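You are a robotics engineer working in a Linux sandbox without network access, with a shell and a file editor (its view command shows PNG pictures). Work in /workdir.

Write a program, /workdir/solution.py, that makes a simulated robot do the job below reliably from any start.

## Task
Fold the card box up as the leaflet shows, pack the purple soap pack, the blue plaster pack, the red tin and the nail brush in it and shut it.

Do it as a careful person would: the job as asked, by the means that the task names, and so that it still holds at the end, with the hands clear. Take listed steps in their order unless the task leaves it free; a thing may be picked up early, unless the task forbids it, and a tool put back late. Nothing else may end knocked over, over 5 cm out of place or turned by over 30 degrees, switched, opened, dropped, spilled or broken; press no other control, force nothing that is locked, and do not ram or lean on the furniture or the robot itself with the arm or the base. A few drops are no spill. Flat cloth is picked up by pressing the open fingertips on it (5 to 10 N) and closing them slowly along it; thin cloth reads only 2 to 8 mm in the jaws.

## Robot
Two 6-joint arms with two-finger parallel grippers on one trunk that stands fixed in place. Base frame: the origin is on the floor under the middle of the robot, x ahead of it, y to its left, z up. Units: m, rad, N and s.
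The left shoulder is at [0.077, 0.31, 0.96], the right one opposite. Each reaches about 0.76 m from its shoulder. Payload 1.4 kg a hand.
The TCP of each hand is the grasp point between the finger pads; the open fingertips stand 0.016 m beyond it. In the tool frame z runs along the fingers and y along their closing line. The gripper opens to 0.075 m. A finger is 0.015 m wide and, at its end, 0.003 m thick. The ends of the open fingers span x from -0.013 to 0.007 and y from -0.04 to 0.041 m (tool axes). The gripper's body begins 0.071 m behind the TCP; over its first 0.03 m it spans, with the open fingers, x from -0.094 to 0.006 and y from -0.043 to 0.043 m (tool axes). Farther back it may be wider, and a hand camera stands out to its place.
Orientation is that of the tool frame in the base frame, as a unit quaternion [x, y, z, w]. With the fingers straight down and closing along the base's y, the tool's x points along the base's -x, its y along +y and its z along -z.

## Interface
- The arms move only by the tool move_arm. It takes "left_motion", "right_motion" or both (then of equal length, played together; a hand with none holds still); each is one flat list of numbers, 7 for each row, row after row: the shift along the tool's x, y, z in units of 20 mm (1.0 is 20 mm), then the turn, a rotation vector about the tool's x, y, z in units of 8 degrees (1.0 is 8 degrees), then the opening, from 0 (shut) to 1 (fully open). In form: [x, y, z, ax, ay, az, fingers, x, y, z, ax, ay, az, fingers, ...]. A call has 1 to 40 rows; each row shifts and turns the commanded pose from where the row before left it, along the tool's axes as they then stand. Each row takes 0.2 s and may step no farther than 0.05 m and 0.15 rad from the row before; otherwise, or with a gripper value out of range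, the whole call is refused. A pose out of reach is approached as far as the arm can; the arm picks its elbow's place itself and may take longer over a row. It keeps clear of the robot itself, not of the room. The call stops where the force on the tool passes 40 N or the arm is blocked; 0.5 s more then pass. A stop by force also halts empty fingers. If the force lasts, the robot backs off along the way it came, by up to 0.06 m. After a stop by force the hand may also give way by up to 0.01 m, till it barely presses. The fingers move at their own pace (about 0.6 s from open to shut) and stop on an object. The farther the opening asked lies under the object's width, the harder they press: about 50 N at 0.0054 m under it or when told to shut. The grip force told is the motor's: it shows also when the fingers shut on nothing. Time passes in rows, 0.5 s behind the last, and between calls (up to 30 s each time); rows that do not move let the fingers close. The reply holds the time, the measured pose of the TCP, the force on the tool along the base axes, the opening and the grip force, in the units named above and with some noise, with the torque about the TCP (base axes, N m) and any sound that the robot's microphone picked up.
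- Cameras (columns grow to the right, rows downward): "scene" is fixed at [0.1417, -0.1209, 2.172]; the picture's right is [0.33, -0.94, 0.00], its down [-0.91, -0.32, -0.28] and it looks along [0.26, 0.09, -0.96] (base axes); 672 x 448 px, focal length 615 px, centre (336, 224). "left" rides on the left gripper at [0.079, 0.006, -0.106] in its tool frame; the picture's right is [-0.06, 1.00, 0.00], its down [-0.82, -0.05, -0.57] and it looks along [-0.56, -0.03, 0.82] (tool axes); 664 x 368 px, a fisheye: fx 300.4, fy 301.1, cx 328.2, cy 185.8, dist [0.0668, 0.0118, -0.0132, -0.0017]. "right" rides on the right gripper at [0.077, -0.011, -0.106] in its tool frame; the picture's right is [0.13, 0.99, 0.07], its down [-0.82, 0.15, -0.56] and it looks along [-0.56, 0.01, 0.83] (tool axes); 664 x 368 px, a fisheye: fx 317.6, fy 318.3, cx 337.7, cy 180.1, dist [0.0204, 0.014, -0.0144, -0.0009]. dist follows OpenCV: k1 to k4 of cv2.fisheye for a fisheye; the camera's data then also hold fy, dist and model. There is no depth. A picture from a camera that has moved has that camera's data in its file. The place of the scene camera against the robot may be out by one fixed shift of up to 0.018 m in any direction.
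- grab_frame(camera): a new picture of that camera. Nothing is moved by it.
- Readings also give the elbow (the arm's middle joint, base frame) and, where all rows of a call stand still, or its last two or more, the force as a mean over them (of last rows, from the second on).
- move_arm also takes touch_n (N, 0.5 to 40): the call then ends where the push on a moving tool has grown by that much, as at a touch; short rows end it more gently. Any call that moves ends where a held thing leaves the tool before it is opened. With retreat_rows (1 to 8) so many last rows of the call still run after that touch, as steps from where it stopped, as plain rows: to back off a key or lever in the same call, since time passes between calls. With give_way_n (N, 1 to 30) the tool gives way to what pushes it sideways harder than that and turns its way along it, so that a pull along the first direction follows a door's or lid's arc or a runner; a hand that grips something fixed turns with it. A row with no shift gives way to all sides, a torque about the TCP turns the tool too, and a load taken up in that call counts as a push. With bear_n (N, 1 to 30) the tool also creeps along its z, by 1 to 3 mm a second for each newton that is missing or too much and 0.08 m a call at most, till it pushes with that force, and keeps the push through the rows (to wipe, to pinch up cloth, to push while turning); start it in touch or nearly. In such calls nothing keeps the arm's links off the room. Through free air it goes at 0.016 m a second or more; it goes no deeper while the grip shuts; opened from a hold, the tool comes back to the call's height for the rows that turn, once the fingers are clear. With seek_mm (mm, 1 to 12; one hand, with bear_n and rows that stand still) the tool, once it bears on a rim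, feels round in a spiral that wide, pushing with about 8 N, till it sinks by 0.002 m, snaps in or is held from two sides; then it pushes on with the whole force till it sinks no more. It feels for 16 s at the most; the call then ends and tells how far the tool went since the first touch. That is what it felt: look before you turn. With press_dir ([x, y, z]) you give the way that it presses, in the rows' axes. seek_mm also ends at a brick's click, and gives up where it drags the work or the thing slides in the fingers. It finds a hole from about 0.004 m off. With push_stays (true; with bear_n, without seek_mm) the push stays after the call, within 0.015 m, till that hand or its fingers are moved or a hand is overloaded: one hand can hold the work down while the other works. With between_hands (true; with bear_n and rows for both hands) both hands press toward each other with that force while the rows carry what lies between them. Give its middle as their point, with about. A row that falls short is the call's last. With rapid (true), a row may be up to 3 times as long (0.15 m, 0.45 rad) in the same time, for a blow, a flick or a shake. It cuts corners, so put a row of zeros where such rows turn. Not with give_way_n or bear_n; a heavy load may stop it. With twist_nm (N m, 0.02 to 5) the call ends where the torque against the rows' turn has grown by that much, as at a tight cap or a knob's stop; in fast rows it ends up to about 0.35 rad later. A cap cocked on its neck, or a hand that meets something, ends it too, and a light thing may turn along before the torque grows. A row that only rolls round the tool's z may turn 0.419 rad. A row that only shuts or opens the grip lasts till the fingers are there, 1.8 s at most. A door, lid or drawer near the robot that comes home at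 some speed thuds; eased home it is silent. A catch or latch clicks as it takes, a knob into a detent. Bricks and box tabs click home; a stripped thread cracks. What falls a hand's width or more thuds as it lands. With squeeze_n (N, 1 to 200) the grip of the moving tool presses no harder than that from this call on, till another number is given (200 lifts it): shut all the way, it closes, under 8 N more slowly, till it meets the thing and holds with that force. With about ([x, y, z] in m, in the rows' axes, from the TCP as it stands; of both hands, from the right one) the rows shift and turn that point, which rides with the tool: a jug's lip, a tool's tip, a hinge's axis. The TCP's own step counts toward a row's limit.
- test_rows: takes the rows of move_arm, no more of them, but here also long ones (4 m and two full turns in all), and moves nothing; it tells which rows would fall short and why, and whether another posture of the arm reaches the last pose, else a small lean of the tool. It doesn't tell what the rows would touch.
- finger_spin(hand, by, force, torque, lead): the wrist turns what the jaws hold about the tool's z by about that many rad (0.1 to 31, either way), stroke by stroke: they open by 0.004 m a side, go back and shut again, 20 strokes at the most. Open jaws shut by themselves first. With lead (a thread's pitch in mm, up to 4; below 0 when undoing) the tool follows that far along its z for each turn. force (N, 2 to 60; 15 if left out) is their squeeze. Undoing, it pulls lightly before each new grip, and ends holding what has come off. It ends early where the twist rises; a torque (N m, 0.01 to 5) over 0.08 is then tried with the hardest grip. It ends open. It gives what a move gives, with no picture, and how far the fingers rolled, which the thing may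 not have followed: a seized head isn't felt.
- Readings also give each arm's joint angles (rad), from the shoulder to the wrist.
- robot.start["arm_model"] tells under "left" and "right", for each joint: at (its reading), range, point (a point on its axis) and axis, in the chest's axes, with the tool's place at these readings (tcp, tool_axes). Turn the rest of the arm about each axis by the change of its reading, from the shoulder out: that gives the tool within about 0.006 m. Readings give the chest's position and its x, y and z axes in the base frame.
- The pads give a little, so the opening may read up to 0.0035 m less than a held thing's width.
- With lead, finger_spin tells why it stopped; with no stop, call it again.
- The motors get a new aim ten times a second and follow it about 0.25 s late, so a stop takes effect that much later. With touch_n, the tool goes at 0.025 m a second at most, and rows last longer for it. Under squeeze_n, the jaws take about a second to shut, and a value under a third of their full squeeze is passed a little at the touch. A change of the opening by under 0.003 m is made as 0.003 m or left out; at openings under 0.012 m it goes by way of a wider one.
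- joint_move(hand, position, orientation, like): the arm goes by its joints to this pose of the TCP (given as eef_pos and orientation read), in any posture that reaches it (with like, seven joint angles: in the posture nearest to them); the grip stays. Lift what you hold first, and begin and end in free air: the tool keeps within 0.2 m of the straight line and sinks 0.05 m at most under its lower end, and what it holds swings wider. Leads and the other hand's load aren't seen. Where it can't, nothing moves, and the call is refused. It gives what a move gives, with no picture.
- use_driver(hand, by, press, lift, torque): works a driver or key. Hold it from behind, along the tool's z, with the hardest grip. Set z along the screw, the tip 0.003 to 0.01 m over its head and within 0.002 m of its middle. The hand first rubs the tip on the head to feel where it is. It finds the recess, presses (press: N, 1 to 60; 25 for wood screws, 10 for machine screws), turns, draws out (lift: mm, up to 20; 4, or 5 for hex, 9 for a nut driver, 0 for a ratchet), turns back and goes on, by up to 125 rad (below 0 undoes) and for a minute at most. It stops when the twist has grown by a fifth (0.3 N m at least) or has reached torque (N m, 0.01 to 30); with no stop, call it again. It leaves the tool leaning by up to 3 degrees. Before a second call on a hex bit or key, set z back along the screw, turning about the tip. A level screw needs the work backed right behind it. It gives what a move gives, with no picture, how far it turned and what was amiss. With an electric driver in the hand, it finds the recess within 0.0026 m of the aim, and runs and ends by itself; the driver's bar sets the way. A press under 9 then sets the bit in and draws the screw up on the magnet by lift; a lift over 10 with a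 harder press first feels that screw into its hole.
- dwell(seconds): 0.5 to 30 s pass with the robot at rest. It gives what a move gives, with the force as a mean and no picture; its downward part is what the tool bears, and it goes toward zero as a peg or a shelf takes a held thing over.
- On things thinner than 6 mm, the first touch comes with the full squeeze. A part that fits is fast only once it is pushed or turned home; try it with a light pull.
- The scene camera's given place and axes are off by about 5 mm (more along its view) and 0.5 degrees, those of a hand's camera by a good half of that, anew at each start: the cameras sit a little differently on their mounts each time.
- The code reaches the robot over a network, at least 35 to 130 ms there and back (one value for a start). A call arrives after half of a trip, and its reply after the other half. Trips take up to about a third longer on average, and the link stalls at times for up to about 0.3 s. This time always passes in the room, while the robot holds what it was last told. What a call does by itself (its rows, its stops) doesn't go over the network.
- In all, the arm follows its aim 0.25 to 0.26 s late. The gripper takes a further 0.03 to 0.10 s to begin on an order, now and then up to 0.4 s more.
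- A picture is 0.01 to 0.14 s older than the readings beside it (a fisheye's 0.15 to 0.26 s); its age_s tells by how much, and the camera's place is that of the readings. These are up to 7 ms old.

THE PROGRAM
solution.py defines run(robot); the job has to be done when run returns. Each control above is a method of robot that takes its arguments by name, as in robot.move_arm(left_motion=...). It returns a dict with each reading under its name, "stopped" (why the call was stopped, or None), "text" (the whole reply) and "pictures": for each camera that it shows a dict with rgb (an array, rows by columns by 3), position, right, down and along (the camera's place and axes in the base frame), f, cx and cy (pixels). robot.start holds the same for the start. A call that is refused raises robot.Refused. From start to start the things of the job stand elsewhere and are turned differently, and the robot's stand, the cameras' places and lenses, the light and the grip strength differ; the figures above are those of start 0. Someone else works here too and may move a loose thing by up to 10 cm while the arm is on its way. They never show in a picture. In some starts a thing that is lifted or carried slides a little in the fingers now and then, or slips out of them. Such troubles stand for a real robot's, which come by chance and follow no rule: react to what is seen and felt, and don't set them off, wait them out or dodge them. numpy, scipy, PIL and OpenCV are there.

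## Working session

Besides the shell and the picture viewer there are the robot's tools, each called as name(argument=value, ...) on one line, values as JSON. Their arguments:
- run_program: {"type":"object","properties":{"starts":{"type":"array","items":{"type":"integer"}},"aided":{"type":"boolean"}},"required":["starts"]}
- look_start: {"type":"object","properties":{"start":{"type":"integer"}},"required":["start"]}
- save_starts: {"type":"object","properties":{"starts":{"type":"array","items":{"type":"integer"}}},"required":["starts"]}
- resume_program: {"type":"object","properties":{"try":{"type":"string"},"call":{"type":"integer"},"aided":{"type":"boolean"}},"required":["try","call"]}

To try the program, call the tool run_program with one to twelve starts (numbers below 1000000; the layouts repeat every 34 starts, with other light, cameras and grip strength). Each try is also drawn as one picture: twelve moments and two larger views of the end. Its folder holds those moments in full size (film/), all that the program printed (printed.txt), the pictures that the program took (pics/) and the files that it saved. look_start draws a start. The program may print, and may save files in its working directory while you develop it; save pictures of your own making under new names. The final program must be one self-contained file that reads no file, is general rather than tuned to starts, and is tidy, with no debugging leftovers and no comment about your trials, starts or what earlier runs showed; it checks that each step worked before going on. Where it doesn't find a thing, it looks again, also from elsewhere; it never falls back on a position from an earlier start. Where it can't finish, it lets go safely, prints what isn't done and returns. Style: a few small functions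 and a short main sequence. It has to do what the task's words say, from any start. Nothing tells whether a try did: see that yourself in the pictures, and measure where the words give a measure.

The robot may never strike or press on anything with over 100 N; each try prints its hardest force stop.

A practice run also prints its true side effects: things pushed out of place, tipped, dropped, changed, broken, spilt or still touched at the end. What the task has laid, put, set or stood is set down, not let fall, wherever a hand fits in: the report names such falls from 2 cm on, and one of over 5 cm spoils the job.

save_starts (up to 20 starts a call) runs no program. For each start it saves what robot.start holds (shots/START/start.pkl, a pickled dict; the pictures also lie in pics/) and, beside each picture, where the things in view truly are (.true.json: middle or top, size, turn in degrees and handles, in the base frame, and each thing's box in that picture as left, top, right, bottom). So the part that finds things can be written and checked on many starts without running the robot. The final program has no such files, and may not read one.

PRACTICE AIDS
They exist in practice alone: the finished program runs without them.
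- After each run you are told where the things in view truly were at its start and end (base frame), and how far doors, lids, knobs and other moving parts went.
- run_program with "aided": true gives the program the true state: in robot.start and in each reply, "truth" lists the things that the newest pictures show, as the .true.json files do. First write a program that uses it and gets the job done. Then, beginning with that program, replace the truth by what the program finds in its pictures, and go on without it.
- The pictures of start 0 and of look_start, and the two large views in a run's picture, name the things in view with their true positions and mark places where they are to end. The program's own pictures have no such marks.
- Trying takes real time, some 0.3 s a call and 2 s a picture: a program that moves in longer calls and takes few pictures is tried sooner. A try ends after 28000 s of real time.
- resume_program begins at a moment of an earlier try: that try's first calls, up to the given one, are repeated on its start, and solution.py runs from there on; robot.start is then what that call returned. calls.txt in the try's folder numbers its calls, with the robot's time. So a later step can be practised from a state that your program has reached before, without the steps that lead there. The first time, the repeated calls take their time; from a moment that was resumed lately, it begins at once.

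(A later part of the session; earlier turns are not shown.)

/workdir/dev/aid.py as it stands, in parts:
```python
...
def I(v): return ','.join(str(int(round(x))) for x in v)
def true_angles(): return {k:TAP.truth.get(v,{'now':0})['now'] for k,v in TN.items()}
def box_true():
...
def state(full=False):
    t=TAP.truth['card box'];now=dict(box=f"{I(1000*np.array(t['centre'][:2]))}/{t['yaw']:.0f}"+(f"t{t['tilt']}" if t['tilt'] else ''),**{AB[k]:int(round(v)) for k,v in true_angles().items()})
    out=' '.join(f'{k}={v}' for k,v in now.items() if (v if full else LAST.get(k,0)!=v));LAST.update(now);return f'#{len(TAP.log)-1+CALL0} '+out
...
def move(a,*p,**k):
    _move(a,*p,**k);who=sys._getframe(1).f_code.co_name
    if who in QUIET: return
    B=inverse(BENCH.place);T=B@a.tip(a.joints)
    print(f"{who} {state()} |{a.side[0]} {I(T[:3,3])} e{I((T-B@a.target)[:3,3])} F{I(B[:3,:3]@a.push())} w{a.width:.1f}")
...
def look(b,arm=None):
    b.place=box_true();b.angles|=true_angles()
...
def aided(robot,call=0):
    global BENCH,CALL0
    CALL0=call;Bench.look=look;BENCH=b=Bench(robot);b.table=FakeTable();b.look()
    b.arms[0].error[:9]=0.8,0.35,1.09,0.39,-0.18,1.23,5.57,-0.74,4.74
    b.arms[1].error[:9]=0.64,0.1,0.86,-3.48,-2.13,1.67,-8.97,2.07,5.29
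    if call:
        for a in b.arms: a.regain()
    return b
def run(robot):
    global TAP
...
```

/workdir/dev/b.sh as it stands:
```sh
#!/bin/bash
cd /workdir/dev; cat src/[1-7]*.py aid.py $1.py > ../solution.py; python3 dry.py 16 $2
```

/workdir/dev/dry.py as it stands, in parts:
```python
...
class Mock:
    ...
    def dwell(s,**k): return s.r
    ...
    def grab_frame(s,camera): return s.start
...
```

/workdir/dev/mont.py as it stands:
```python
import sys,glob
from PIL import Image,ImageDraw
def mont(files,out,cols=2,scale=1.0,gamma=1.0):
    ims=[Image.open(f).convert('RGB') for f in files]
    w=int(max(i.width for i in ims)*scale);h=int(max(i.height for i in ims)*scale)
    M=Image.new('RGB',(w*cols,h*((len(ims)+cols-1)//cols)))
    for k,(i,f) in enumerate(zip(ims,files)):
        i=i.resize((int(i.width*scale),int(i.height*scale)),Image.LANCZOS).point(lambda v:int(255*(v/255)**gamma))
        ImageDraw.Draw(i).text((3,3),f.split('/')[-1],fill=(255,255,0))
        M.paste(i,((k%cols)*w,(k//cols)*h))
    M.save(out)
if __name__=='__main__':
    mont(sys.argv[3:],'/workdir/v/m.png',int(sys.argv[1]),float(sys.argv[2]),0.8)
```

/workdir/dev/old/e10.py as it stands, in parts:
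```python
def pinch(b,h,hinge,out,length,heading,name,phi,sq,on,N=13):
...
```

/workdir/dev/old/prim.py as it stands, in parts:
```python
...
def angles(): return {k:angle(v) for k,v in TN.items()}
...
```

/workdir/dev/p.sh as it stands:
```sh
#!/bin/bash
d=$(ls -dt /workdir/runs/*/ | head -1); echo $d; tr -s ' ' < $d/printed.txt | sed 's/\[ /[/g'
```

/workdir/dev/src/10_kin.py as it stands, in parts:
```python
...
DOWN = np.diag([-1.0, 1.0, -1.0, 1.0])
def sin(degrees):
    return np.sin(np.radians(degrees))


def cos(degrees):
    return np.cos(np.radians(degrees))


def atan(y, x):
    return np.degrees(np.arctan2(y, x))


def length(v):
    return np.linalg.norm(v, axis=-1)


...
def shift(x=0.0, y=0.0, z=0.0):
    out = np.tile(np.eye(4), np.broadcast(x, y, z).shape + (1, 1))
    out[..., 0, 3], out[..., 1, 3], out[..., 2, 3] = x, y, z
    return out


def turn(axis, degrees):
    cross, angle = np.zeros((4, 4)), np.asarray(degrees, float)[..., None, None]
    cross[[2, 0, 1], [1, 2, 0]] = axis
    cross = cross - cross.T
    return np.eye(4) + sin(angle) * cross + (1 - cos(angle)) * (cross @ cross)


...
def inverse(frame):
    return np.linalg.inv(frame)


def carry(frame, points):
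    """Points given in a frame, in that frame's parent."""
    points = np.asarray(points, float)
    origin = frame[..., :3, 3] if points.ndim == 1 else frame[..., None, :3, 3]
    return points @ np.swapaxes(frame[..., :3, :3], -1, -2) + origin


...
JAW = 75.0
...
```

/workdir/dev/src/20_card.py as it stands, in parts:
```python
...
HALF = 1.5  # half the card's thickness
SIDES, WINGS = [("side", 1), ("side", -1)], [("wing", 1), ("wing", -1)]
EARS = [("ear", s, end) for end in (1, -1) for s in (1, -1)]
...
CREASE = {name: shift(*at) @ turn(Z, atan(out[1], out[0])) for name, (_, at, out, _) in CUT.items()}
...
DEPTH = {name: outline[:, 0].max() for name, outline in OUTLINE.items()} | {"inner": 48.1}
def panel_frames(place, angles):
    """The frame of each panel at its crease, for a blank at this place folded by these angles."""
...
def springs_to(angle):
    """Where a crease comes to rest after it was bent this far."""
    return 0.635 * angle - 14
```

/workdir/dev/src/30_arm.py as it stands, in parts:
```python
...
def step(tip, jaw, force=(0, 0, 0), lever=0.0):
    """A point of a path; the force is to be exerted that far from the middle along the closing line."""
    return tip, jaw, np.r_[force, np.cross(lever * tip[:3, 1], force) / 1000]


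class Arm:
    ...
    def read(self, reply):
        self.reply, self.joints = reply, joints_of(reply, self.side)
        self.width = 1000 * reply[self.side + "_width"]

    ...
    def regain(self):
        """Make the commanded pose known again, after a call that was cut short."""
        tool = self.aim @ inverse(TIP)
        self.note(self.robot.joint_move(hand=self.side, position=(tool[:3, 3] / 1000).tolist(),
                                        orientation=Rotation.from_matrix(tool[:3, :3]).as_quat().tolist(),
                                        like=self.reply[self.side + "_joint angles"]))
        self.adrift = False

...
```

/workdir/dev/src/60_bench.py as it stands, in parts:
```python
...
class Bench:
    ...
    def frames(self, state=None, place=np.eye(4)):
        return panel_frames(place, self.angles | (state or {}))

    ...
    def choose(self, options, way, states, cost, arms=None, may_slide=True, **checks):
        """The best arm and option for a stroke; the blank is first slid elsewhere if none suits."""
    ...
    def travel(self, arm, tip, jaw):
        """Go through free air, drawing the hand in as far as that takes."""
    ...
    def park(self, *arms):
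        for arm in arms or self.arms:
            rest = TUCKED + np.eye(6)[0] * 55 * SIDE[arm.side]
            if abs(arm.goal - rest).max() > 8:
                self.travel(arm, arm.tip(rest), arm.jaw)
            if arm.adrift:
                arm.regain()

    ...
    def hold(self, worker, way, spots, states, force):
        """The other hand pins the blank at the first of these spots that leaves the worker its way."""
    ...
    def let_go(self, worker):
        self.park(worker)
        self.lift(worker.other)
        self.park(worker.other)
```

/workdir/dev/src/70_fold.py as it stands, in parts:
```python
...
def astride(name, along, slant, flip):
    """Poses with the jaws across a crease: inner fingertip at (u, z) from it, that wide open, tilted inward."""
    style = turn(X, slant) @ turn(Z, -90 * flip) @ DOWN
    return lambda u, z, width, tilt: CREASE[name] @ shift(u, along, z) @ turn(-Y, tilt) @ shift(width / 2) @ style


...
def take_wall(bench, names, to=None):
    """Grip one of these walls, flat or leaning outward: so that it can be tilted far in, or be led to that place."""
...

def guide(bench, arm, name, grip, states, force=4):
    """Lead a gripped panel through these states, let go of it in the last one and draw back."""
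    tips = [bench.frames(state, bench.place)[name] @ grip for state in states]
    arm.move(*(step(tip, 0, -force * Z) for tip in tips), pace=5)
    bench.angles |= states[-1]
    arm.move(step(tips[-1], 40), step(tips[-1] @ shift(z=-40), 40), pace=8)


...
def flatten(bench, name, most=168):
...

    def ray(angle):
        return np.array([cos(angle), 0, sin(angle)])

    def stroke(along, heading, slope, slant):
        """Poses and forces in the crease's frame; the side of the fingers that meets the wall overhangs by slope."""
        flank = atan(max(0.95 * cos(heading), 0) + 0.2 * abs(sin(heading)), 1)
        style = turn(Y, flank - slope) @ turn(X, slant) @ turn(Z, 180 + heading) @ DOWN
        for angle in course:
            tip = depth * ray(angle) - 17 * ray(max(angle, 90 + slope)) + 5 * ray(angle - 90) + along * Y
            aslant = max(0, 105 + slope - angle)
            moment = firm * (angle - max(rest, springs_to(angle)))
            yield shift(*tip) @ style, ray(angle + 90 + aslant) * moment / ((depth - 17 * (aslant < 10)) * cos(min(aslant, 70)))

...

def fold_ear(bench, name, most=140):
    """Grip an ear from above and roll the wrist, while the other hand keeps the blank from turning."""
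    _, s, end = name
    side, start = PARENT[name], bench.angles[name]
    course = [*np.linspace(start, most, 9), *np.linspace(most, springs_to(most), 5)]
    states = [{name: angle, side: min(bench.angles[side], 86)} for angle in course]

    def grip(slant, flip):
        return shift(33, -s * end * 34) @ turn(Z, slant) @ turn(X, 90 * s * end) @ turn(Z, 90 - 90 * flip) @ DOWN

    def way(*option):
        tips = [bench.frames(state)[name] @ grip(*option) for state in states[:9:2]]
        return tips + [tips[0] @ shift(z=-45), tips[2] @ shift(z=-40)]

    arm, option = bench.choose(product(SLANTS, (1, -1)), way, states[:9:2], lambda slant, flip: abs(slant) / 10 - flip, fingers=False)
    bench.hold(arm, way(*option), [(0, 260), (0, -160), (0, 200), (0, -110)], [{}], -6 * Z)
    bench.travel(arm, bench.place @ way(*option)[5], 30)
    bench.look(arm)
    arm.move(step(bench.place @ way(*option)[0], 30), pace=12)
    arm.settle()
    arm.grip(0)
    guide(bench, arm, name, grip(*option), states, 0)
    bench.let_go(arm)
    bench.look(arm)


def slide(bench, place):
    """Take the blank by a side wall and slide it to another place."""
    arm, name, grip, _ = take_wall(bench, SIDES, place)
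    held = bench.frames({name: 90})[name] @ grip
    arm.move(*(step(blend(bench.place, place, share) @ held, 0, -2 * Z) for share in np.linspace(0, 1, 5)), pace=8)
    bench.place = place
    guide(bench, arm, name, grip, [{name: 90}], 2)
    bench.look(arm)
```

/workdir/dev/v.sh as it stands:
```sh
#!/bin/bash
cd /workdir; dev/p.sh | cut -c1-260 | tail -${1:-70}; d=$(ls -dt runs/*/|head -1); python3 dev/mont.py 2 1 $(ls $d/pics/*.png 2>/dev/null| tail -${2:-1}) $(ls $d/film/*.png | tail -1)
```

View /workdir/v/lay.png

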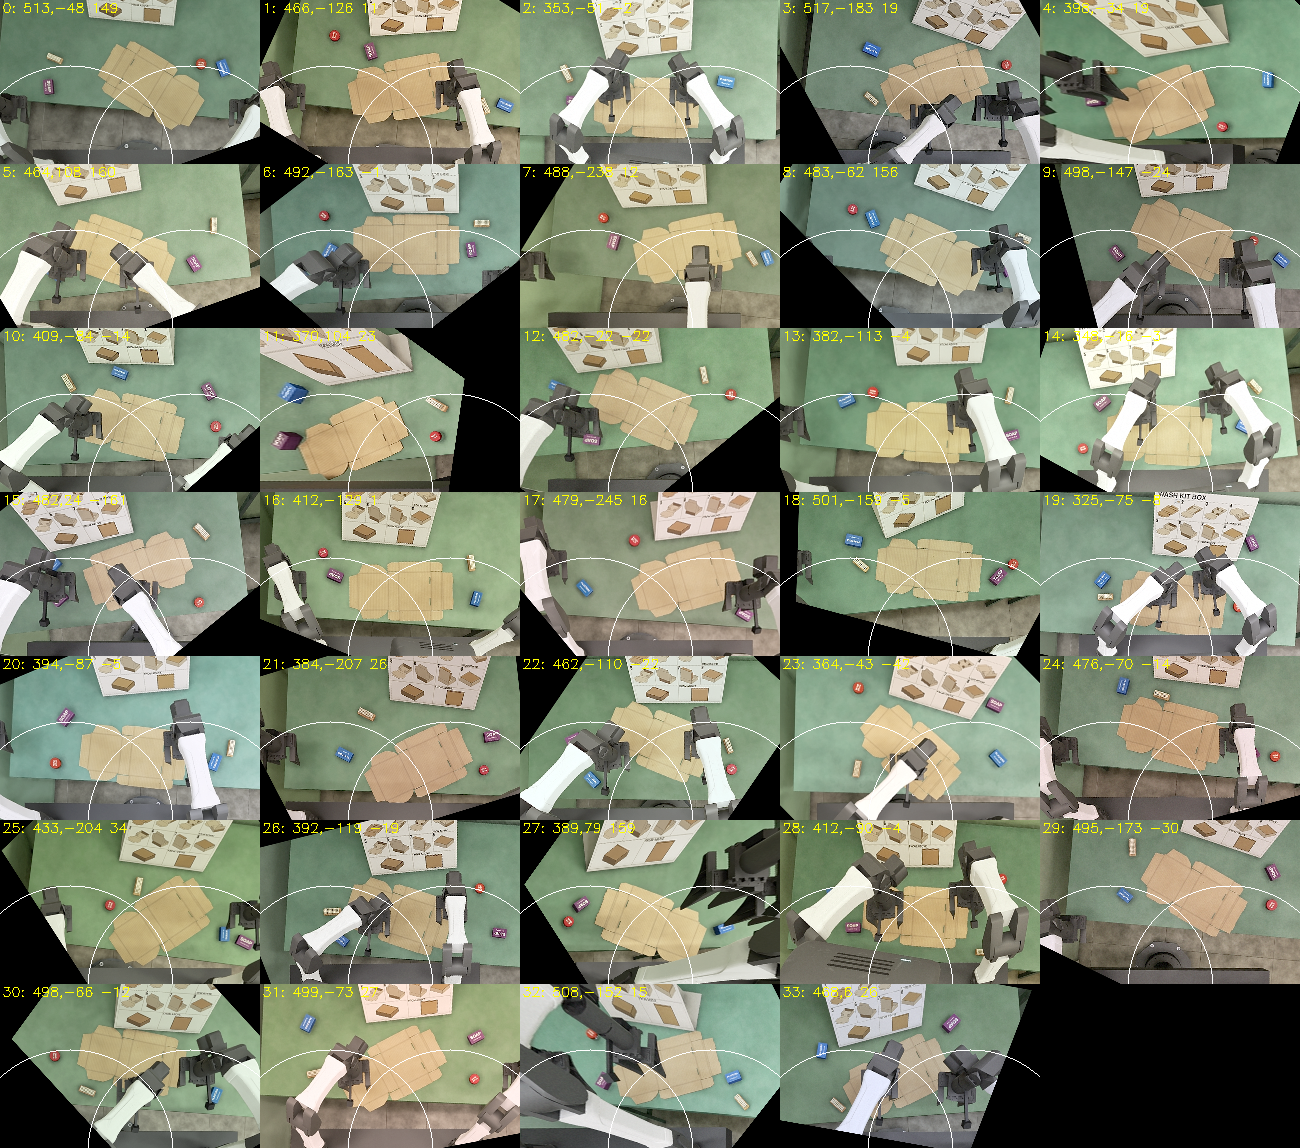

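```bash
cd /workdir/dev
python3 - <<'E'
import re
s=open('src/70_fold.py').read()
a=s.index('def fold_ear');b=s.index('def slide')
s=s[:a]+'''BLADE = np.array([(x, y * t, -h) for h, t, xs in ((0, 2, (6, -5)), (20, 5.5, (6, -24))) for x in xs for y in (1, -1)])


def spots_near(point):
    return sorted(product((-50, 0, 50), (-160, -110, -40, 0, 40, 110, 170, 210, 250)), key=lambda spot: length(spot - point[:2]))


def fold_ear(bench, name, most=145):
    """Sweep an ear round with the shut fingers, while the other hand pins the blank."""
    _, s, end = name
    rest = bench.angles[name]
    course = np.linspace(rest, most, 9)

    def stroke(heading, follow, toward, lean):
        for angle in course:
            ear = bench.frames({name: angle})[name]
            normal = ear[:3, 2]
            style = turn((-sin(toward), cos(toward), 0), lean) @ turn(Z, 90 * end + heading + follow * s * end * (angle - 90)) @ DOWN
            blade = carry(style, BLADE)
            tip = carry(ear, (40, -s * end * 38, -HALF)) - blade.mean(0) - normal * ((blade - blade.mean(0)) @ normal).max()
            yield shift(*tip) @ style, normal * (angle - max(rest, springs_to(angle))) / 45

    def way(*option):
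        tips = [tip for tip, _ in stroke(*option)][::2]
        return tips + [shift(*-14 * bench.frames()[name][:3, 2] + up * Z) @ tips[0] for up in (0, 45)]

    states = [{name: angle} for angle in course[::2]]
    leans = [(0, 0), *product(range(0, 360, 45), (15, 30))]
    options = [(heading, follow, *lean) for heading, follow, lean in product(range(-90, 91, 30), (0, 0.6), leans)]
    arm, option = bench.choose(options, way, states, lambda heading, follow, _, lean: abs(heading) / 15 - 3 * follow + lean / 8, fingers=False)
    bench.hold(arm, way(*option), spots_near(bench.frames()[name][:3, 3]), states, -12 * Z)
    bench.travel(arm, bench.place @ way(*option)[-1], 0)
    bench.look(arm)
    path = [step(bench.place @ tip, 0, bench.place[:3, :3] @ force) for tip, force in stroke(*option)]
    arm.move(step(bench.place @ way(*option)[-2], 0))
    for k in (0, 3, 6):
        arm.move(*path[k:k + 3], pace=7)
    arm.move(*(step(tip, 0) for tip, _, _ in path[:4:-1]), step(shift(z=50) @ path[4][0], 0), pace=12)
    bench.let_go(arm)
    bench.look(arm)


'''+s[b:]
open('src/70_fold.py','w').write(s)
E
cat > e1.py <<'E'
DRY={SIDES[0]:73,SIDES[1]:69}
def main(robot):
    b=aided(robot,63)
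    for e in EARS[::-1]:
        fold_ear(b,e);print('==',state(True))
E
./b.sh e1 v
```

```text
CHOSE fold_ear right (0, 0, 0, 0)
CHOSE hold left (2, 20, -25, 35)
CHOSE fold_ear right (0, 0, 0, 0)
CHOSE hold left (2, 35, 25, -70)
CHOSE fold_ear right (0, 0, 0, 0)
CHOSE hold left (9, 35, -25, 35)
CHOSE fold_ear right (0, 0.6, 180, 30)
CHOSE hold left (9, 35, -25, 70)
dry ok 5
```

resume_program(try="035_start16", call=63, aided=true)

```text
start 16: the program ran to its end; ended at 300 s after 35 calls; force stops 0; side effects: cw kit lid is still touched; cw kit left back ear is still touched; picture: runs/036_start16/film.png
truly, at the start (base frame, m): card box middle [0.412, -0.129, 0.742], turned 1.0 degrees; purple soap pack middle [0.484, 0.269, 0.752], turned 66.0 degrees; card box inside top [0.412, -0.127, 0.744], turned 1.0 degrees; blue plaster pack middle [0.373, -0.433, 0.75], turned -16.0 degrees; red tin middle [0.596, 0.329, 0.75], turned -70.0 degrees; nail brush middle [0.553, -0.408, 0.752], turned 9.0 degrees; card box lid flap middle [0.408, 0.178, 0.742], turned to 0.0 degrees (shut 90.0, open 0.0); card box inner wall middle [0.414, -0.294, 0.742], turned to -0.0 degrees (shut 90.0, open 0.0); card box left front ear middle [0.291, -0.238, 0.742], turned to -0.0 degrees (shut 90.0, open 0.0); card box wall top middle [0.414, -0.265, 0.742], turned to -0.0 degrees (shut 90.0, open 0.0); card box left lid wing middle [0.297, 0.082, 0.742], turned to 0.0 degrees (shut 90.0, open 0.0); card box front wall middle [0.413, -0.236, 0.742], turned to -0.0 degrees (shut 90.0, open 0.0); card box lid middle [0.409, 0.08, 0.742], turned to 0.0 degrees (shut 90.0, open 0.0)
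truly, at the end (base frame, m): card box middle [0.442, -0.079, 0.743], turned -11.0 degrees; purple soap pack middle [0.489, 0.285, 0.752], turned 79.0 degrees; card box inside top [0.442, -0.078, 0.744], turned -11.0 degrees; blue plaster pack middle [0.373, -0.433, 0.75], turned -16.0 degrees; red tin middle [0.596, 0.329, 0.75], turned -70.0 degrees; nail brush middle [0.553, -0.408, 0.752], turned 9.0 degrees; card box left back ear middle [0.342, 0.048, 0.747], turned to -0.7 degrees (shut 90.0, open 0.0); card box lid middle [0.481, 0.126, 0.742], turned to 0.0 degrees (shut 90.0, open 0.0); card box back wall middle [0.462, 0.026, 0.742], turned to -0.0 degrees (shut 90.0, open 0.0); card box left lid wing middle [0.372, 0.15, 0.743], turned to 0.1 degrees (shut 90.0, open 0.0); card box right lid wing middle [0.591, 0.108, 0.743], turned to 0.0 degrees (shut 90.0, open 0.0); card box left side middle [0.322, -0.056, 0.748], turned to 11.5 degrees (shut 90.0, open 0.0); card box right back ear middle [0.567, 0.005, 0.765], turned to -1.1 degrees (shut 90.0, open 0.0); card box lid flap middle [0.499, 0.222, 0.742], turned to 0.0 degrees (shut 90.0, open 0.0); card box right side middle [0.547, -0.1, 0.766], turned to 65.3 degrees (shut 90.0, open 0.0); card box left front ear middle [0.302, -0.162, 0.748], turned to 0.0 degrees (shut 90.0, open 0.0)
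truly, parts that move: card box lid flap turns from 90 (shut) to 0 (open) degrees: 0 at the start, 0 to 0 on the way, 0 at the end; card box inner wall turns from 90 (shut) to 0 (open) degrees: -0 at the start, -0 to 0.1 on the way, 0.1 at the end; card box left front ear turns from 90 (shut) to 0 (open) degrees: -0 at the start, -1.4 to -0 on the way, 0 at the end; card box wall top turns from 90 (shut) to 0 (open) degrees: -0 at the start, -0.1 to -0 on the way, -0.1 at the end; card box left lid wing turns from 90 (shut) to 0 (open) degrees: 0 at the start, 0 to 0.1 on the way, 0.1 at the end; card box front wall turns from 90 (shut) to 0 (open) degrees: -0 at the start, -0 to -0 on the way, 0 at the end; card box lid turns from 90 (shut) to 0 (open) degrees: 0 at the start, 0 to 0 on the way, 0 at the end; card box right side turns from 90 (shut) to 0 (open) degrees: 74 at the start, 65.3 to 85.1 on the way, 65.3 at the end
```

```bash
cd /workdir; dev/v.sh 60 0
```

```text
/workdir/runs/036_start16/
CHOSE fold_ear left (0, 0.6, 90, 15)
CHOSE hold right (3, 5, 25, 0)
fold_ear #71 box=442,-79/-11 rs=73 rbe=-1 rfe=-1 |l -116,-108,6 e23,10,29 F1,-5,-10 w0.0
fold_ear #72 ls=19 lfe=-1 |l -120,-117,16 e6,1,2 F-1,1,2 w0.0
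fold_ear #73 ls=23 |l -121,-80,35 e-3,10,-6 F0,0,1 w0.0
fold_ear #74 |l -130,-44,28 e-8,10,-9 F0,0,2 w0.0
fold_ear #75 |l -120,-104,84 e0,0,-1 F0,0,0 w0.0
== #79 box=442,-79/-11 rs=73 rbe=-1 rfe=-1 ls=23 lfe=-1
CHOSE fold_ear right (0, 0, 270, 15)
CHOSE hold left (2, 35, -25, 35)
fold_ear #84 |r 126,-112,15 e-5,-1,-6 F0,0,1 w0.0
fold_ear #85 rs=85 rfe=15 |r 97,-114,29 e2,-3,-3 F-1,1,-1 w0.0
fold_ear #86 rs=77 rfe=84 |r 71,-88,37 e2,-3,-2 F0,2,-1 w0.0
fold_ear #87 rs=65 rfe=143 |r 81,-46,37 e5,-1,0 F0,1,-1 w0.0
fold_ear #88 rfe=73 |r 73,-96,85 e-2,1,-3 F0,-1,2 w0.0
== #91 box=442,-79/-11 rs=65 rbe=-1 rfe=73 ls=23 lfe=-1
CHOSE fold_ear right (0, 0.6, 0, 0)
CHOSE hold left (8, 5, -25, 0)
fold_ear #97 ls=0 lfe=0 |r -142,115,2 e-2,-1,25 F2,1,-9 w0.0
 >> right hand out of reach, approached as far as the arm can: row 7 (row 7: the arm would meet the other arm; short by 0.006 m and 0.087 rad)
 File "solution.py", line 708, in run
 File "solution.py", line 718, in main
 File "solution.py", line 633, in fold_ear
 File "solution.py", line 682, in move
 File "solution.py", line 308, in move
 File "solution.py", line 296, in send
 File "solution.py", line 275, in note
<run_path>.Trouble: the right hand fell short
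END #98 box=442,-79/-11 rs=65 rbe=-1 rfe=73 ls=12 lbe=-1
 
```

```bash
cd /workdir/dev; python3 - <<'E'
s=open('aid.py').read()
s=s.replace("""        for a in b.arms: a.regain()
""","""        for a in b.arms: a.regain()
        b.look()
""")
open('aid.py','w').write(s)
E
./b.sh e1
```

```text
dry ok 5
```

resume_program(try="035_start16", call=63, aided=true)

```text
start 16: the program ran to its end; ended at 299 s after 34 calls; force stops 1, the hardest at 40 N; side effects: cw kit lid is still touched; cw kit left back ear is still touched; picture: runs/037_start16/film.png
truly, at the start (base frame, m): card box middle [0.412, -0.129, 0.742], turned 1.0 degrees; purple soap pack middle [0.484, 0.269, 0.752], turned 66.0 degrees; card box inside top [0.412, -0.127, 0.744], turned 1.0 degrees; blue plaster pack middle [0.373, -0.433, 0.75], turned -16.0 degrees; red tin middle [0.596, 0.329, 0.75], turned -70.0 degrees; nail brush middle [0.553, -0.408, 0.752], turned 9.0 degrees; card box lid flap middle [0.408, 0.178, 0.742], turned to 0.0 degrees (shut 90.0, open 0.0); card box inner wall middle [0.414, -0.294, 0.742], turned to -0.0 degrees (shut 90.0, open 0.0); card box left front ear middle [0.291, -0.238, 0.742], turned to -0.0 degrees (shut 90.0, open 0.0); card box wall top middle [0.414, -0.265, 0.742], turned to -0.0 degrees (shut 90.0, open 0.0); card box left lid wing middle [0.297, 0.082, 0.742], turned to 0.0 degrees (shut 90.0, open 0.0); card box front wall middle [0.413, -0.236, 0.742], turned to -0.0 degrees (shut 90.0, open 0.0); card box lid middle [0.409, 0.08, 0.742], turned to 0.0 degrees (shut 90.0, open 0.0)
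truly, at the end (base frame, m): card box middle [0.442, -0.079, 0.743], turned -11.0 degrees; purple soap pack middle [0.489, 0.285, 0.752], turned 79.0 degrees; card box inside top [0.443, -0.078, 0.744], turned -11.0 degrees; blue plaster pack middle [0.373, -0.433, 0.75], turned -16.0 degrees; red tin middle [0.596, 0.329, 0.75], turned -70.0 degrees; nail brush middle [0.553, -0.408, 0.752], turned 9.0 degrees; card box left back ear middle [0.343, 0.049, 0.743], turned to -0.0 degrees (shut 90.0, open 0.0); card box lid middle [0.482, 0.126, 0.742], turned to 0.0 degrees (shut 90.0, open 0.0); card box back wall middle [0.463, 0.026, 0.742], turned to -0.0 degrees (shut 90.0, open 0.0); card box left lid wing middle [0.373, 0.151, 0.743], turned to 0.1 degrees (shut 90.0, open 0.0); card box left side middle [0.322, -0.056, 0.743], turned to 0.0 degrees (shut 90.0, open 0.0); card box right lid wing middle [0.592, 0.108, 0.743], turned to 0.0 degrees (shut 90.0, open 0.0); card box right back ear middle [0.569, 0.005, 0.765], turned to -1.1 degrees (shut 90.0, open 0.0); card box lid flap middle [0.501, 0.222, 0.742], turned to 0.0 degrees (shut 90.0, open 0.0); card box right side middle [0.548, -0.1, 0.766], turned to 64.8 degrees (shut 90.0, open 0.0); card box left front ear middle [0.302, -0.162, 0.743], turned to -0.0 degrees (shut 90.0, open 0.0)
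truly, parts that move: card box lid flap turns from 90 (shut) to 0 (open) degrees: 0 at the start, 0 to 0 on the way, 0 at the end; card box inner wall turns from 90 (shut) to 0 (open) degrees: -0 at the start, -0 to 0.1 on the way, 0.1 at the end; card box left front ear turns from 90 (shut) to 0 (open) degrees: -0 at the start, -1.7 to -0 on the way, -0 at the end; card box wall top turns from 90 (shut) to 0 (open) degrees: -0 at the start, -0.1 to -0 on the way, -0.1 at the end; card box left lid wing turns from 90 (shut) to 0 (open) degrees: 0 at the start, 0 to 0.1 on the way, 0.1 at the end; card box front wall turns from 90 (shut) to 0 (open) degrees: -0 at the start, -0 to -0 on the way, 0 at the end; card box lid turns from 90 (shut) to 0 (open) degrees: 0 at the start, 0 to 0 on the way, 0 at the end; card box right front ear turns from 90 (shut) to 0 (open) degrees: -1.1 at the start, -1.1 to 141.7 on the way, 73 at the end
```

```bash
cd /workdir; dev/v.sh 60 0
```

```text
/workdir/runs/037_start16/
CHOSE fold_ear left (0, 0.6, 90, 15)
CHOSE hold right (3, 5, 25, 0)
fold_ear #71 box=443,-79/-11 rs=73 rbe=-1 rfe=-1 |l -116,-113,7 e24,5,28 F0,-4,-9 w0.0
fold_ear #72 ls=22 lfe=-1 |l -120,-119,17 e5,0,2 F-1,0,1 w0.0
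fold_ear #73 ls=23 lfe=-2 |l -118,-81,36 e-3,9,-6 F0,0,1 w0.0
fold_ear #74 |l -127,-43,29 e-8,10,-9 F0,0,1 w0.0
fold_ear #75 |l -118,-103,82 e-1,1,-3 F0,1,2 w0.0
== #79 box=442,-79/-11 rs=73 rbe=-1 rfe=-1 ls=23 lfe=-2
CHOSE fold_ear right (0, 0, 270, 15)
CHOSE hold left (2, 35, -25, 35)
fold_ear #84 |r 129,-113,16 e-2,-2,-4 F0,0,0 w0.0
fold_ear #85 rs=85 rfe=14 |r 98,-114,29 e2,-2,-3 F-1,1,-1 w0.0
fold_ear #86 rs=77 rfe=85 |r 70,-87,38 e1,-1,-2 F0,2,-1 w0.0
fold_ear #87 rs=65 rfe=142 |r 82,-47,38 e5,-1,1 F0,2,-3 w0.0
fold_ear #88 rfe=73 |r 73,-96,85 e-2,1,-2 F0,-1,2 w0.0
== #91 box=442,-79/-11 rs=65 rbe=-1 rfe=73 ls=23 lfe=-2
CHOSE fold_ear right (0, 0.6, 0, 0)
CHOSE hold left (8, 5, -25, 0)
 >> stopped in row 3 (right hand): the force on the tool passed its limit at 40 N (the readings are from after the stop); the commanded pose is now the measured one
 File "solution.py", line 709, in run
 File "solution.py", line 719, in main
 File "solution.py", line 631, in fold_ear
 File "solution.py", line 682, in move
 File "solution.py", line 308, in move
 File "solution.py", line 296, in send
 File "solution.py", line 275, in note
<run_path>.Trouble: stopped in row 3 (right hand): the force on the tool passed its limit at 40 N (the reading
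END #97 box=442,-79/-11 rs=65 rbe=-1 rfe=73
 
```

```bash
cd /workdir; python3 - <<'E'
import pickle
L=pickle.load(open('runs/037_start16/log.pkl','rb'))
for l in L[:10]: print(l['name'],[(t['now']) for t in l['r'].get('truth',[]) if t['name']=='card box left side'],l['r']['left_eef_pos'],l['r']['right_eef_pos'])
exec(open('dev/src/10_kin.py').read()+open('dev/src/20_card.py').read())
for s in (1,-1):
  for end in (1,-1):
    f=panel_frames(np.eye(4),{('side',s):70})['ear',s,end];print(s,end,carry(f,(40,-s*end*38,-1.5)).round(),f[:3,2].round(2))
E
```

```text
start [] [0.2058, 0.5085, 1.0202] [0.2049, -0.5052, 1.0169]
joint_move [] [0.2061, 0.5087, 1.02] [0.2048, -0.5051, 1.0169]
joint_move [] [0.2061, 0.5087, 1.0199] [0.2053, -0.505, 1.0167]
move_arm [69.3] [0.2061, 0.5087, 1.0199] [0.3645, -0.2334, 0.8319]
move_arm [69.3] [0.2061, 0.5087, 1.0199] [0.3634, -0.2332, 0.7735]
move_arm [69.3] [0.2061, 0.5087, 1.0199] [0.3643, -0.235, 0.761]
move_arm [69.3] [0.439, 0.0098, 0.8353] [0.3643, -0.235, 0.761]
move_arm [24.4] [0.3044, -0.1731, 0.778] [0.364, -0.235, 0.761]
move_arm [0.0] [0.2996, -0.1752, 0.7687] [0.3641, -0.235, 0.7609]
move_arm [21.6] [0.2957, -0.1797, 0.7794] [0.364, -0.235, 0.7609]
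1 1 [111. 118.  35.] [-0.94  0.    0.34]
1 -1 [ 111. -118.   35.] [-0.94  0.    0.34]
-1 1 [-111.  118.   35.] [0.94 0.   0.34]
-1 -1 [-111. -118.   35.] [0.94 0.   0.34]
```

```bash
cd /workdir/dev; sed -i 's/        for a in b.arms: a.regain()$/        for a in b.arms: a.regain();a.grip(a.jaw)/' aid.py; ./b.sh e1
```

```text
dry ok 5
```

resume_program(try="035_start16", call=63, aided=true)

```text
start 16: the program ran to its end; ended at 303 s after 37 calls; force stops 0; side effects: cw kit lid is still touched; cw kit left back ear is still touched; picture: runs/038_start16/film.png
truly, at the start (base frame, m): card box middle [0.412, -0.129, 0.742], turned 1.0 degrees; purple soap pack middle [0.484, 0.269, 0.752], turned 66.0 degrees; card box inside top [0.412, -0.127, 0.744], turned 1.0 degrees; blue plaster pack middle [0.373, -0.433, 0.75], turned -16.0 degrees; red tin middle [0.596, 0.329, 0.75], turned -70.0 degrees; nail brush middle [0.553, -0.408, 0.752], turned 9.0 degrees; card box lid flap middle [0.408, 0.178, 0.742], turned to 0.0 degrees (shut 90.0, open 0.0); card box inner wall middle [0.414, -0.294, 0.742], turned to -0.0 degrees (shut 90.0, open 0.0); card box left front ear middle [0.291, -0.238, 0.742], turned to -0.0 degrees (shut 90.0, open 0.0); card box wall top middle [0.414, -0.265, 0.742], turned to -0.0 degrees (shut 90.0, open 0.0); card box left lid wing middle [0.297, 0.082, 0.742], turned to 0.0 degrees (shut 90.0, open 0.0); card box front wall middle [0.413, -0.236, 0.742], turned to -0.0 degrees (shut 90.0, open 0.0); card box lid middle [0.409, 0.08, 0.742], turned to 0.0 degrees (shut 90.0, open 0.0)
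truly, at the end (base frame, m): card box middle [0.442, -0.079, 0.743], turned -11.0 degrees; purple soap pack middle [0.489, 0.285, 0.752], turned 79.0 degrees; card box inside top [0.442, -0.078, 0.744], turned -11.0 degrees; blue plaster pack middle [0.373, -0.433, 0.75], turned -16.0 degrees; red tin middle [0.596, 0.329, 0.75], turned -70.0 degrees; nail brush middle [0.553, -0.408, 0.752], turned 9.0 degrees; card box left back ear middle [0.343, 0.048, 0.746], turned to -0.6 degrees (shut 90.0, open 0.0); card box lid middle [0.481, 0.126, 0.742], turned to 0.0 degrees (shut 90.0, open 0.0); card box back wall middle [0.462, 0.026, 0.742], turned to -0.0 degrees (shut 90.0, open 0.0); card box left lid wing middle [0.372, 0.15, 0.743], turned to 0.1 degrees (shut 90.0, open 0.0); card box left side middle [0.322, -0.056, 0.747], turned to 9.2 degrees (shut 90.0, open 0.0); card box right lid wing middle [0.592, 0.108, 0.743], turned to 0.0 degrees (shut 90.0, open 0.0); card box right back ear middle [0.568, 0.005, 0.765], turned to -1.1 degrees (shut 90.0, open 0.0); card box lid flap middle [0.5, 0.222, 0.742], turned to 0.0 degrees (shut 90.0, open 0.0); card box right side middle [0.547, -0.1, 0.766], turned to 65.0 degrees (shut 90.0, open 0.0); card box left front ear middle [0.302, -0.162, 0.747], turned to 0.0 degrees (shut 90.0, open 0.0)
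truly, parts that move: card box lid flap turns from 90 (shut) to 0 (open) degrees: 0 at the start, 0 to 0 on the way, 0 at the end; card box inner wall turns from 90 (shut) to 0 (open) degrees: -0 at the start, -0 to 0.1 on the way, 0.1 at the end; card box left front ear turns from 90 (shut) to 0 (open) degrees: -0 at the start, -1.5 to -0 on the way, 0 at the end; card box wall top turns from 90 (shut) to 0 (open) degrees: -0 at the start, -0.1 to -0 on the way, -0.1 at the end; card box left lid wing turns from 90 (shut) to 0 (open) degrees: 0 at the start, 0 to 0.1 on the way, 0.1 at the end; card box front wall turns from 90 (shut) to 0 (open) degrees: -0 at the start, -0 to -0 on the way, 0 at the end; card box lid turns from 90 (shut) to 0 (open) degrees: 0 at the start, 0 to 0 on the way, 0 at the end; card box right front ear turns from 90 (shut) to 0 (open) degrees: -1.1 at the start, -1.1 to 142.1 on the way, 73.1 at the end
```

```bash
cd /workdir; dev/v.sh 60 0
```

```text
/workdir/runs/038_start16/
CHOSE fold_ear left (0, 0.6, 90, 15)
CHOSE hold right (3, 5, 25, 0)
fold_ear #73 box=442,-79/-11 rs=73 rbe=-1 rfe=-1 |l -116,-110,6 e23,8,28 F0,-5,-10 w0.0
fold_ear #74 ls=20 lfe=-1 |l -120,-119,16 e5,0,2 F-1,1,2 w0.0
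fold_ear #75 ls=23 |l -118,-83,37 e-1,7,-4 F0,0,1 w0.0
fold_ear #76 |l -128,-42,29 e-8,11,-9 F0,0,1 w0.0
fold_ear #77 |l -119,-104,82 e-1,0,-3 F0,0,1 w0.0
== #81 box=442,-79/-11 rs=73 rbe=-1 rfe=-1 ls=23 lfe=-1
CHOSE fold_ear right (0, 0, 270, 15)
CHOSE hold left (2, 35, -25, 35)
fold_ear #86 |r 128,-113,16 e-3,-1,-5 F0,0,0 w0.0
fold_ear #87 rs=86 rfe=15 |r 97,-113,29 e1,-2,-3 F-1,1,-1 w0.0
fold_ear #88 rs=78 rfe=82 |r 72,-88,38 e3,-3,-1 F0,2,-1 w0.0
fold_ear #89 rs=65 rfe=142 |r 81,-47,38 e5,-1,1 F0,1,-2 w0.0
fold_ear #90 rfe=73 |r 73,-95,85 e-2,2,-2 F0,-1,2 w0.0
== #93 box=442,-79/-11 rs=65 rbe=-1 rfe=73 ls=23 lfe=-1
CHOSE fold_ear right (0, 0.6, 0, 0)
CHOSE hold left (8, 5, -25, 0)
fold_ear #99 ls=0 lfe=0 |r -143,113,2 e-3,-2,24 F2,1,-7 w0.0
 >> right hand out of reach, approached as far as the arm can: row 6 (row 6: the arm would meet the other arm; short by 0.006 m and 0.087 rad)
 File "solution.py", line 709, in run
 File "solution.py", line 719, in main
 File "solution.py", line 633, in fold_ear
 File "solution.py", line 682, in move
 File "solution.py", line 308, in move
 File "solution.py", line 296, in send
 File "solution.py", line 275, in note
<run_path>.Trouble: the right hand fell short
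END #100 box=442,-79/-11 rs=65 rbe=-1 rfe=73 ls=9 lbe=-1
 
```

```bash
cd /workdir; python3 - <<'E'
import pickle
L=pickle.load(open('runs/038_start16/log.pkl','rb'))
for l in L[:8]: print(l['name'],len(l['r'].get('truth',[])),[(t['now']) for t in l['r'].get('truth',[]) if t['name']=='card box left side'])
print([t['name'][9:] for t in L[2]['r']['truth']])
E
```

```text
start 7 []
joint_move 7 []
move_arm 7 []
joint_move 7 []
move_arm 7 []
move_arm 16 [69.3]
move_arm 16 [69.3]
move_arm 16 [69.3]
['', 'ap pack', 'inside', '', 'h', 'inner wall', 'left front ear']
```

```bash
cd /workdir/dev; sed -i "s/TAP.truth.get(v,{'now':0})\['now'\]/TAP.truth.get(v,{'now':globals().get('DRY',{}).get(k,0)})['now']/; s/a.regain();a.grip(a.jaw)/a.regain()/" aid.py; grep -n "true_angles():" aid.py; ./b.sh e1
```

```text
23:def true_angles(): return {k:TAP.truth.get(v,{'now':globals().get('DRY',{}).get(k,0)})['now'] for k,v in TN.items()}
dry ok 5
```

resume_program(try="035_start16", call=63, aided=true)

```text
start 16: the program ran to its end; ended at 363 s after 54 calls; force stops 0; side effects: none; picture: runs/039_start16/film.png
truly, at the start (base frame, m): card box middle [0.412, -0.129, 0.742], turned 1.0 degrees; purple soap pack middle [0.484, 0.269, 0.752], turned 66.0 degrees; card box inside top [0.412, -0.127, 0.744], turned 1.0 degrees; blue plaster pack middle [0.373, -0.433, 0.75], turned -16.0 degrees; red tin middle [0.596, 0.329, 0.75], turned -70.0 degrees; nail brush middle [0.553, -0.408, 0.752], turned 9.0 degrees; card box lid flap middle [0.408, 0.178, 0.742], turned to 0.0 degrees (shut 90.0, open 0.0); card box inner wall middle [0.414, -0.294, 0.742], turned to -0.0 degrees (shut 90.0, open 0.0); card box left front ear middle [0.291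, -0.238, 0.742], turned to -0.0 degrees (shut 90.0, open 0.0); card box wall top middle [0.414, -0.265, 0.742], turned to -0.0 degrees (shut 90.0, open 0.0); card box left lid wing middle [0.297, 0.082, 0.742], turned to 0.0 degrees (shut 90.0, open 0.0); card box front wall middle [0.413, -0.236, 0.742], turned to -0.0 degrees (shut 90.0, open 0.0); card box lid middle [0.409, 0.08, 0.742], turned to 0.0 degrees (shut 90.0, open 0.0)
truly, at the end (base frame, m): card box middle [0.445, -0.078, 0.743], turned -12.0 degrees; purple soap pack middle [0.49, 0.287, 0.752], turned 78.0 degrees; card box inside top [0.445, -0.076, 0.744], turned -12.0 degrees; blue plaster pack middle [0.373, -0.433, 0.75], turned -16.0 degrees; red tin middle [0.596, 0.329, 0.75], turned -70.0 degrees; nail brush middle [0.553, -0.408, 0.752], turned 9.0 degrees; card box inner wall middle [0.412, -0.239, 0.743], turned to 0.2 degrees (shut 90.0, open 0.0)
truly, parts that move: card box lid flap turns from 90 (shut) to 0 (open) degrees: 0 at the start, 0 to 0 on the way, 0 at the end; card box inner wall turns from 90 (shut) to 0 (open) degrees: -0 at the start, -0 to 0.5 on the way, 0.2 at the end; card box left front ear turns from 90 (shut) to 0 (open) degrees: -0 at the start, -0 to 164.8 on the way, 85.7 at the end; card box wall top turns from 90 (shut) to 0 (open) degrees: -0 at the start, -0 to 0.2 on the way, 0.1 at the end; card box left lid wing turns from 90 (shut) to 0 (open) degrees: 0 at the start, 0 to 0.1 on the way, 0.1 at the end; card box front wall turns from 90 (shut) to 0 (open) degrees: -0 at the start, -1 to 0.3 on the way, 0.3 at the end; card box lid turns from 90 (shut) to 0 (open) degrees: 0 at the start, -0.1 to 0.6 on the way, -0 at the end; card box right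 front ear turns from 90 (shut) to 0 (open) degrees: -1.1 at the start, -1.1 to 147.1 on the way, 75.5 at the end
```

```bash
cd /workdir; dev/v.sh 60 0
```

```text
/workdir/runs/039_start16/
CHOSE fold_ear left (0, 0.6, 90, 15)
CHOSE hold right (3, 35, 25, -35)
fold_ear #71 box=446,-78/-12 rs=73 rbe=-1 rfe=-1 ls=69 |l -138,-114,10 e-4,4,-5 F0,0,2 w0.0
fold_ear #72 ls=84 lfe=13 |l -100,-122,28 e-3,-2,-1 F0,1,1 w0.0
fold_ear #73 fw=-1 ls=78 lfe=94 |l -76,-91,36 e-4,-1,-3 F0,2,2 w0.0
fold_ear #74 fw=0 ls=60 lfe=165 |l -90,-47,31 e-9,5,-6 F0,0,0 w0.0
fold_ear #75 lfe=86 |l -78,-103,85 e0,0,-2 F-1,1,6 w0.0
== #79 box=446,-78/-12 rs=73 rbe=-1 rfe=-1 ls=60 lfe=86
CHOSE fold_ear right (30, 0, 0, 0)
CHOSE hold left (2, 35, -25, 35)
fold_ear #84 |r 129,-114,14 e-4,0,-4 F0,0,0 w0.0
fold_ear #85 rs=86 rfe=16 |r 98,-116,27 e4,0,-3 F-1,1,-2 w0.0
fold_ear #86 rs=83 rfe=86 |r 71,-87,35 e4,1,-3 F-1,1,-3 w0.0
fold_ear #87 rs=69 rfe=147 |r 83,-43,35 e5,2,0 F0,1,-2 w0.0
fold_ear #88 rs=68 rfe=76 |r 69,-97,85 e-4,3,-1 F0,-1,1 w0.0
== #91 box=445,-78/-12 rs=68 rbe=-1 rfe=76 ls=60 lfe=86
CHOSE fold_ear right (0, 0.6, 0, 0)
CHOSE hold left (13, 5, -25, 0)
fold_ear #97 |r -142,113,3 e-3,-3,-5 F0,0,0 w0.0
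fold_ear #98 bw=-1 l=1 ls=75 lbe=15 |r -108,120,25 e-3,4,-3 F1,-1,0 w0.0
fold_ear #99 bw=0 l=0 ls=72 lbe=84 |r -83,88,40 e-2,3,-3 F0,-1,-1 w0.0
fold_ear #100 ls=57 lbe=158 |r -96,48,37 e-8,-2,-3 F0,-1,0 w0.0
fold_ear #101 lbe=81 |r -87,98,88 e-2,-1,-2 F0,0,2 w0.0
== #105 box=445,-78/-12 rs=68 rbe=-1 rfe=76 ls=57 lbe=81 lfe=86
CHOSE fold_ear left (0, 0, 135, 30)
CHOSE hold right (2, 20, 25, 0)
fold_ear #110 rs=67 |l 139,110,16 e-1,0,-1 F0,0,0 w0.0
fold_ear #111 rs=89 rbe=13 |l 104,112,30 e0,0,-2 F-1,0,0 w0.0
fold_ear #112 rs=85 rbe=78 |l 77,89,39 e0,4,-4 F0,-2,0 w0.0
fold_ear #113 rs=64 rbe=144 |l 84,45,42 e1,-1,1 F0,0,0 w0.0
fold_ear #114 rbe=74 |l 80,97,86 e-3,1,-5 F-1,0,1 w0.0
== #117 box=445,-78/-12 rs=64 rbe=74 rfe=76 ls=57 lbe=81 lfe=86
END #117 box=445,-78/-12 rs=64 rbe=74 rfe=76 ls=57 lbe=81 lfe=86
 
```

View /workdir/v/m.png

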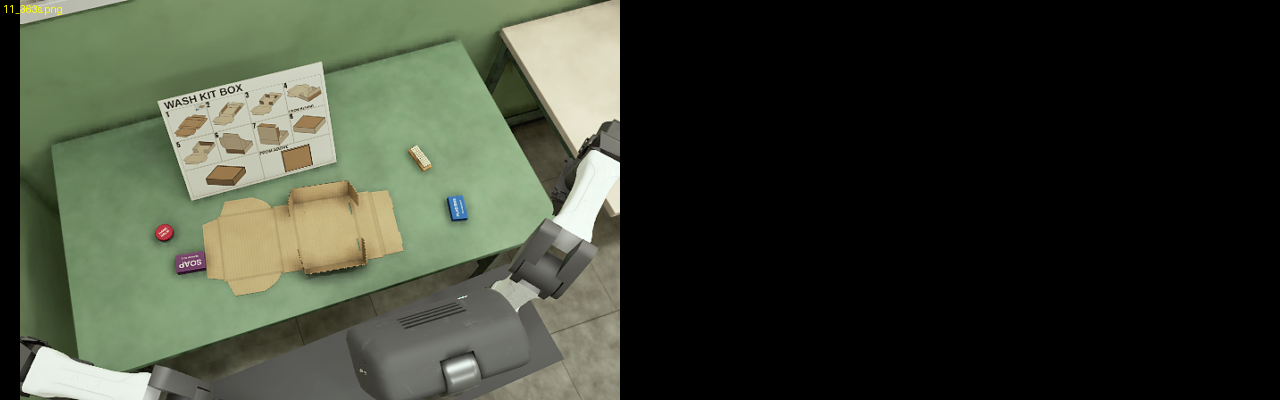

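```bash
cd /workdir/dev
python3 - <<'E'
s=open('src/70_fold.py').read()
s=s.replace("""def guide(bench, arm, name, grip, states, force=4):""","""def guide(bench, arm, name, grip, states, forces=4):""")
s=s.replace("""    arm.move(*(step(tip, 0, -force * Z) for tip in tips), pace=5)
    bench.angles |= states[-1]""","""    for tip, force in zip(tips, np.broadcast_to(forces, len(tips))):
        arm.move(step(tip, 0, -force * Z), pace=5)
    bench.angles |= states[-1]""")
a=s.index('def slide')
s=s[:a]+'''ROLL = ("front", "rim", "inner")


def curl(bench):
    """Crease the top of the front wall, and leave the wall a little off the table."""
    arm, _, grip, tilt = take_wall(bench, ["inner"])
    half = 45 + tilt / 2
    course = [(0, 25, 65), (0, 45, 70), (0, half, half), (20, half - 10, half - 10), (42, half - 21, half - 21), (18, 37, 37)]
    guide(bench, arm, "inner", grip, [dict(zip(ROLL, angles)) for angles in course], (4, 4, 5, 2, 0.5, 0.5))
    bench.look(arm)


def ray(angle):
    return np.array([cos(angle), 0, sin(angle)])


def roll_front(bench):
    """One finger raises the front wall, the other rolls the inner wall over the ears, and the jaws pinch the two together."""
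    crease = CREASE["front"]

    def stroke(along, slant, flip):
        pose, rest = astride("front", along, slant, flip), bench.angles["front"]
        folded = bench.angles["rim"] + bench.angles["inner"]

        def at(outer, width, tilt, force=0 * X):
            return pose(outer[0], outer[2], -width, tilt), width, crease[:3, :3] @ force, flip * width / 2

        def under(angle):
            tip = DEPTH["front"] * ray(angle) + HALF * ray(angle - 90) - 15 * ray(max(angle, 40))
            return np.maximum(tip, (-99, 0, 1))

        path = [at(under(rest) + (25, 0, up), JAW, -50) for up in (50, 0)]
        for angle in np.linspace(rest, 90, 6):
            path.append(at(under(angle), JAW, -50, ray(angle + 90) * (angle - max(rest, springs_to(angle))) / 10))
        path.append(at(under(90), 52, -50, -4.7 * X))
        for top in np.linspace(folded, 180, 10):
            face = inverse(crease) @ bench.frames(dict(zip(ROLL, (90, top / 2, top / 2))))["inner"]
            inner = carry(face, (np.interp(top, (110, 140, 180), (36, 28, 18)), 0, -HALF))
            outer = np.minimum(under(90), (99, 0, inner[2]))
            span = outer - inner
            path.append(at(outer, length(span), atan(span[2], span[0]), -np.interp(top, (70, 100, 140, 180), (4.7, 2.5, 3.5, 5)) * X - np.interp(top, (70, 100, 180), (0, 3, 3)) * Z))
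        return path

    def way(*option):
        return [point[0] for point in stroke(*option)]

    arm, option = bench.choose(product((-15, 15), (-20, 0, 20), (1, -1)), way, [{}] * 19, lambda along, slant, flip: abs(slant) / 5 + along * flip / 30, fingers=False)
    bench.hold(arm, way(*option), [(0, y) for y in (60, 110, 170, 210, 250)], [{}], -2 * bench.place[:3, 1] - 12 * Z)
    bench.travel(arm, bench.place @ way(*option)[0], JAW)
    bench.look(arm)
    for tip, width, force, lever in stroke(*option):
        arm.move(step(bench.place @ tip, width, bench.place[:3, :3] @ force, lever), pace=5, squeeze_n=25)
    arm.move(step(arm.target, 0, bench.place[:3, :3] @ force, 0), pace=5, squeeze_n=25)
    arm.move(step(arm.target, 0), pace=5, squeeze_n=25)
    bench.robot.grab_frame(camera=arm.side)
    arm.move(step(arm.target, 60), step(shift(z=50) @ arm.target, 60), pace=8)
    bench.robot.dwell(seconds=1)
    bench.robot.grab_frame(camera=arm.side)
    bench.let_go(arm)
    bench.look(arm)


'''+s[a:]
s=s.replace("""    def ray(angle):
        return np.array([cos(angle), 0, sin(angle)])

    def stroke(along, heading""","""    def stroke(along, heading""")
open('src/70_fold.py','w').write(s)
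E
cat > e1.py <<'E'
DRY={SIDES[0]:64,SIDES[1]:57}|dict(zip(EARS,(74,81,76,86)))
def main(robot):
    b=aided(robot,117)
    curl(b);b.park();print('==',state(True))
    roll_front(b);print('==',state(True))
E
./b.sh e1 v
```

```text
CHOSE take_wall right ('inner', 0.5, 0, -1, 54)
CHOSE roll_front right (15, 20, -1)
CHOSE hold left (1, 5, 0, 0)
dry ok 1
```

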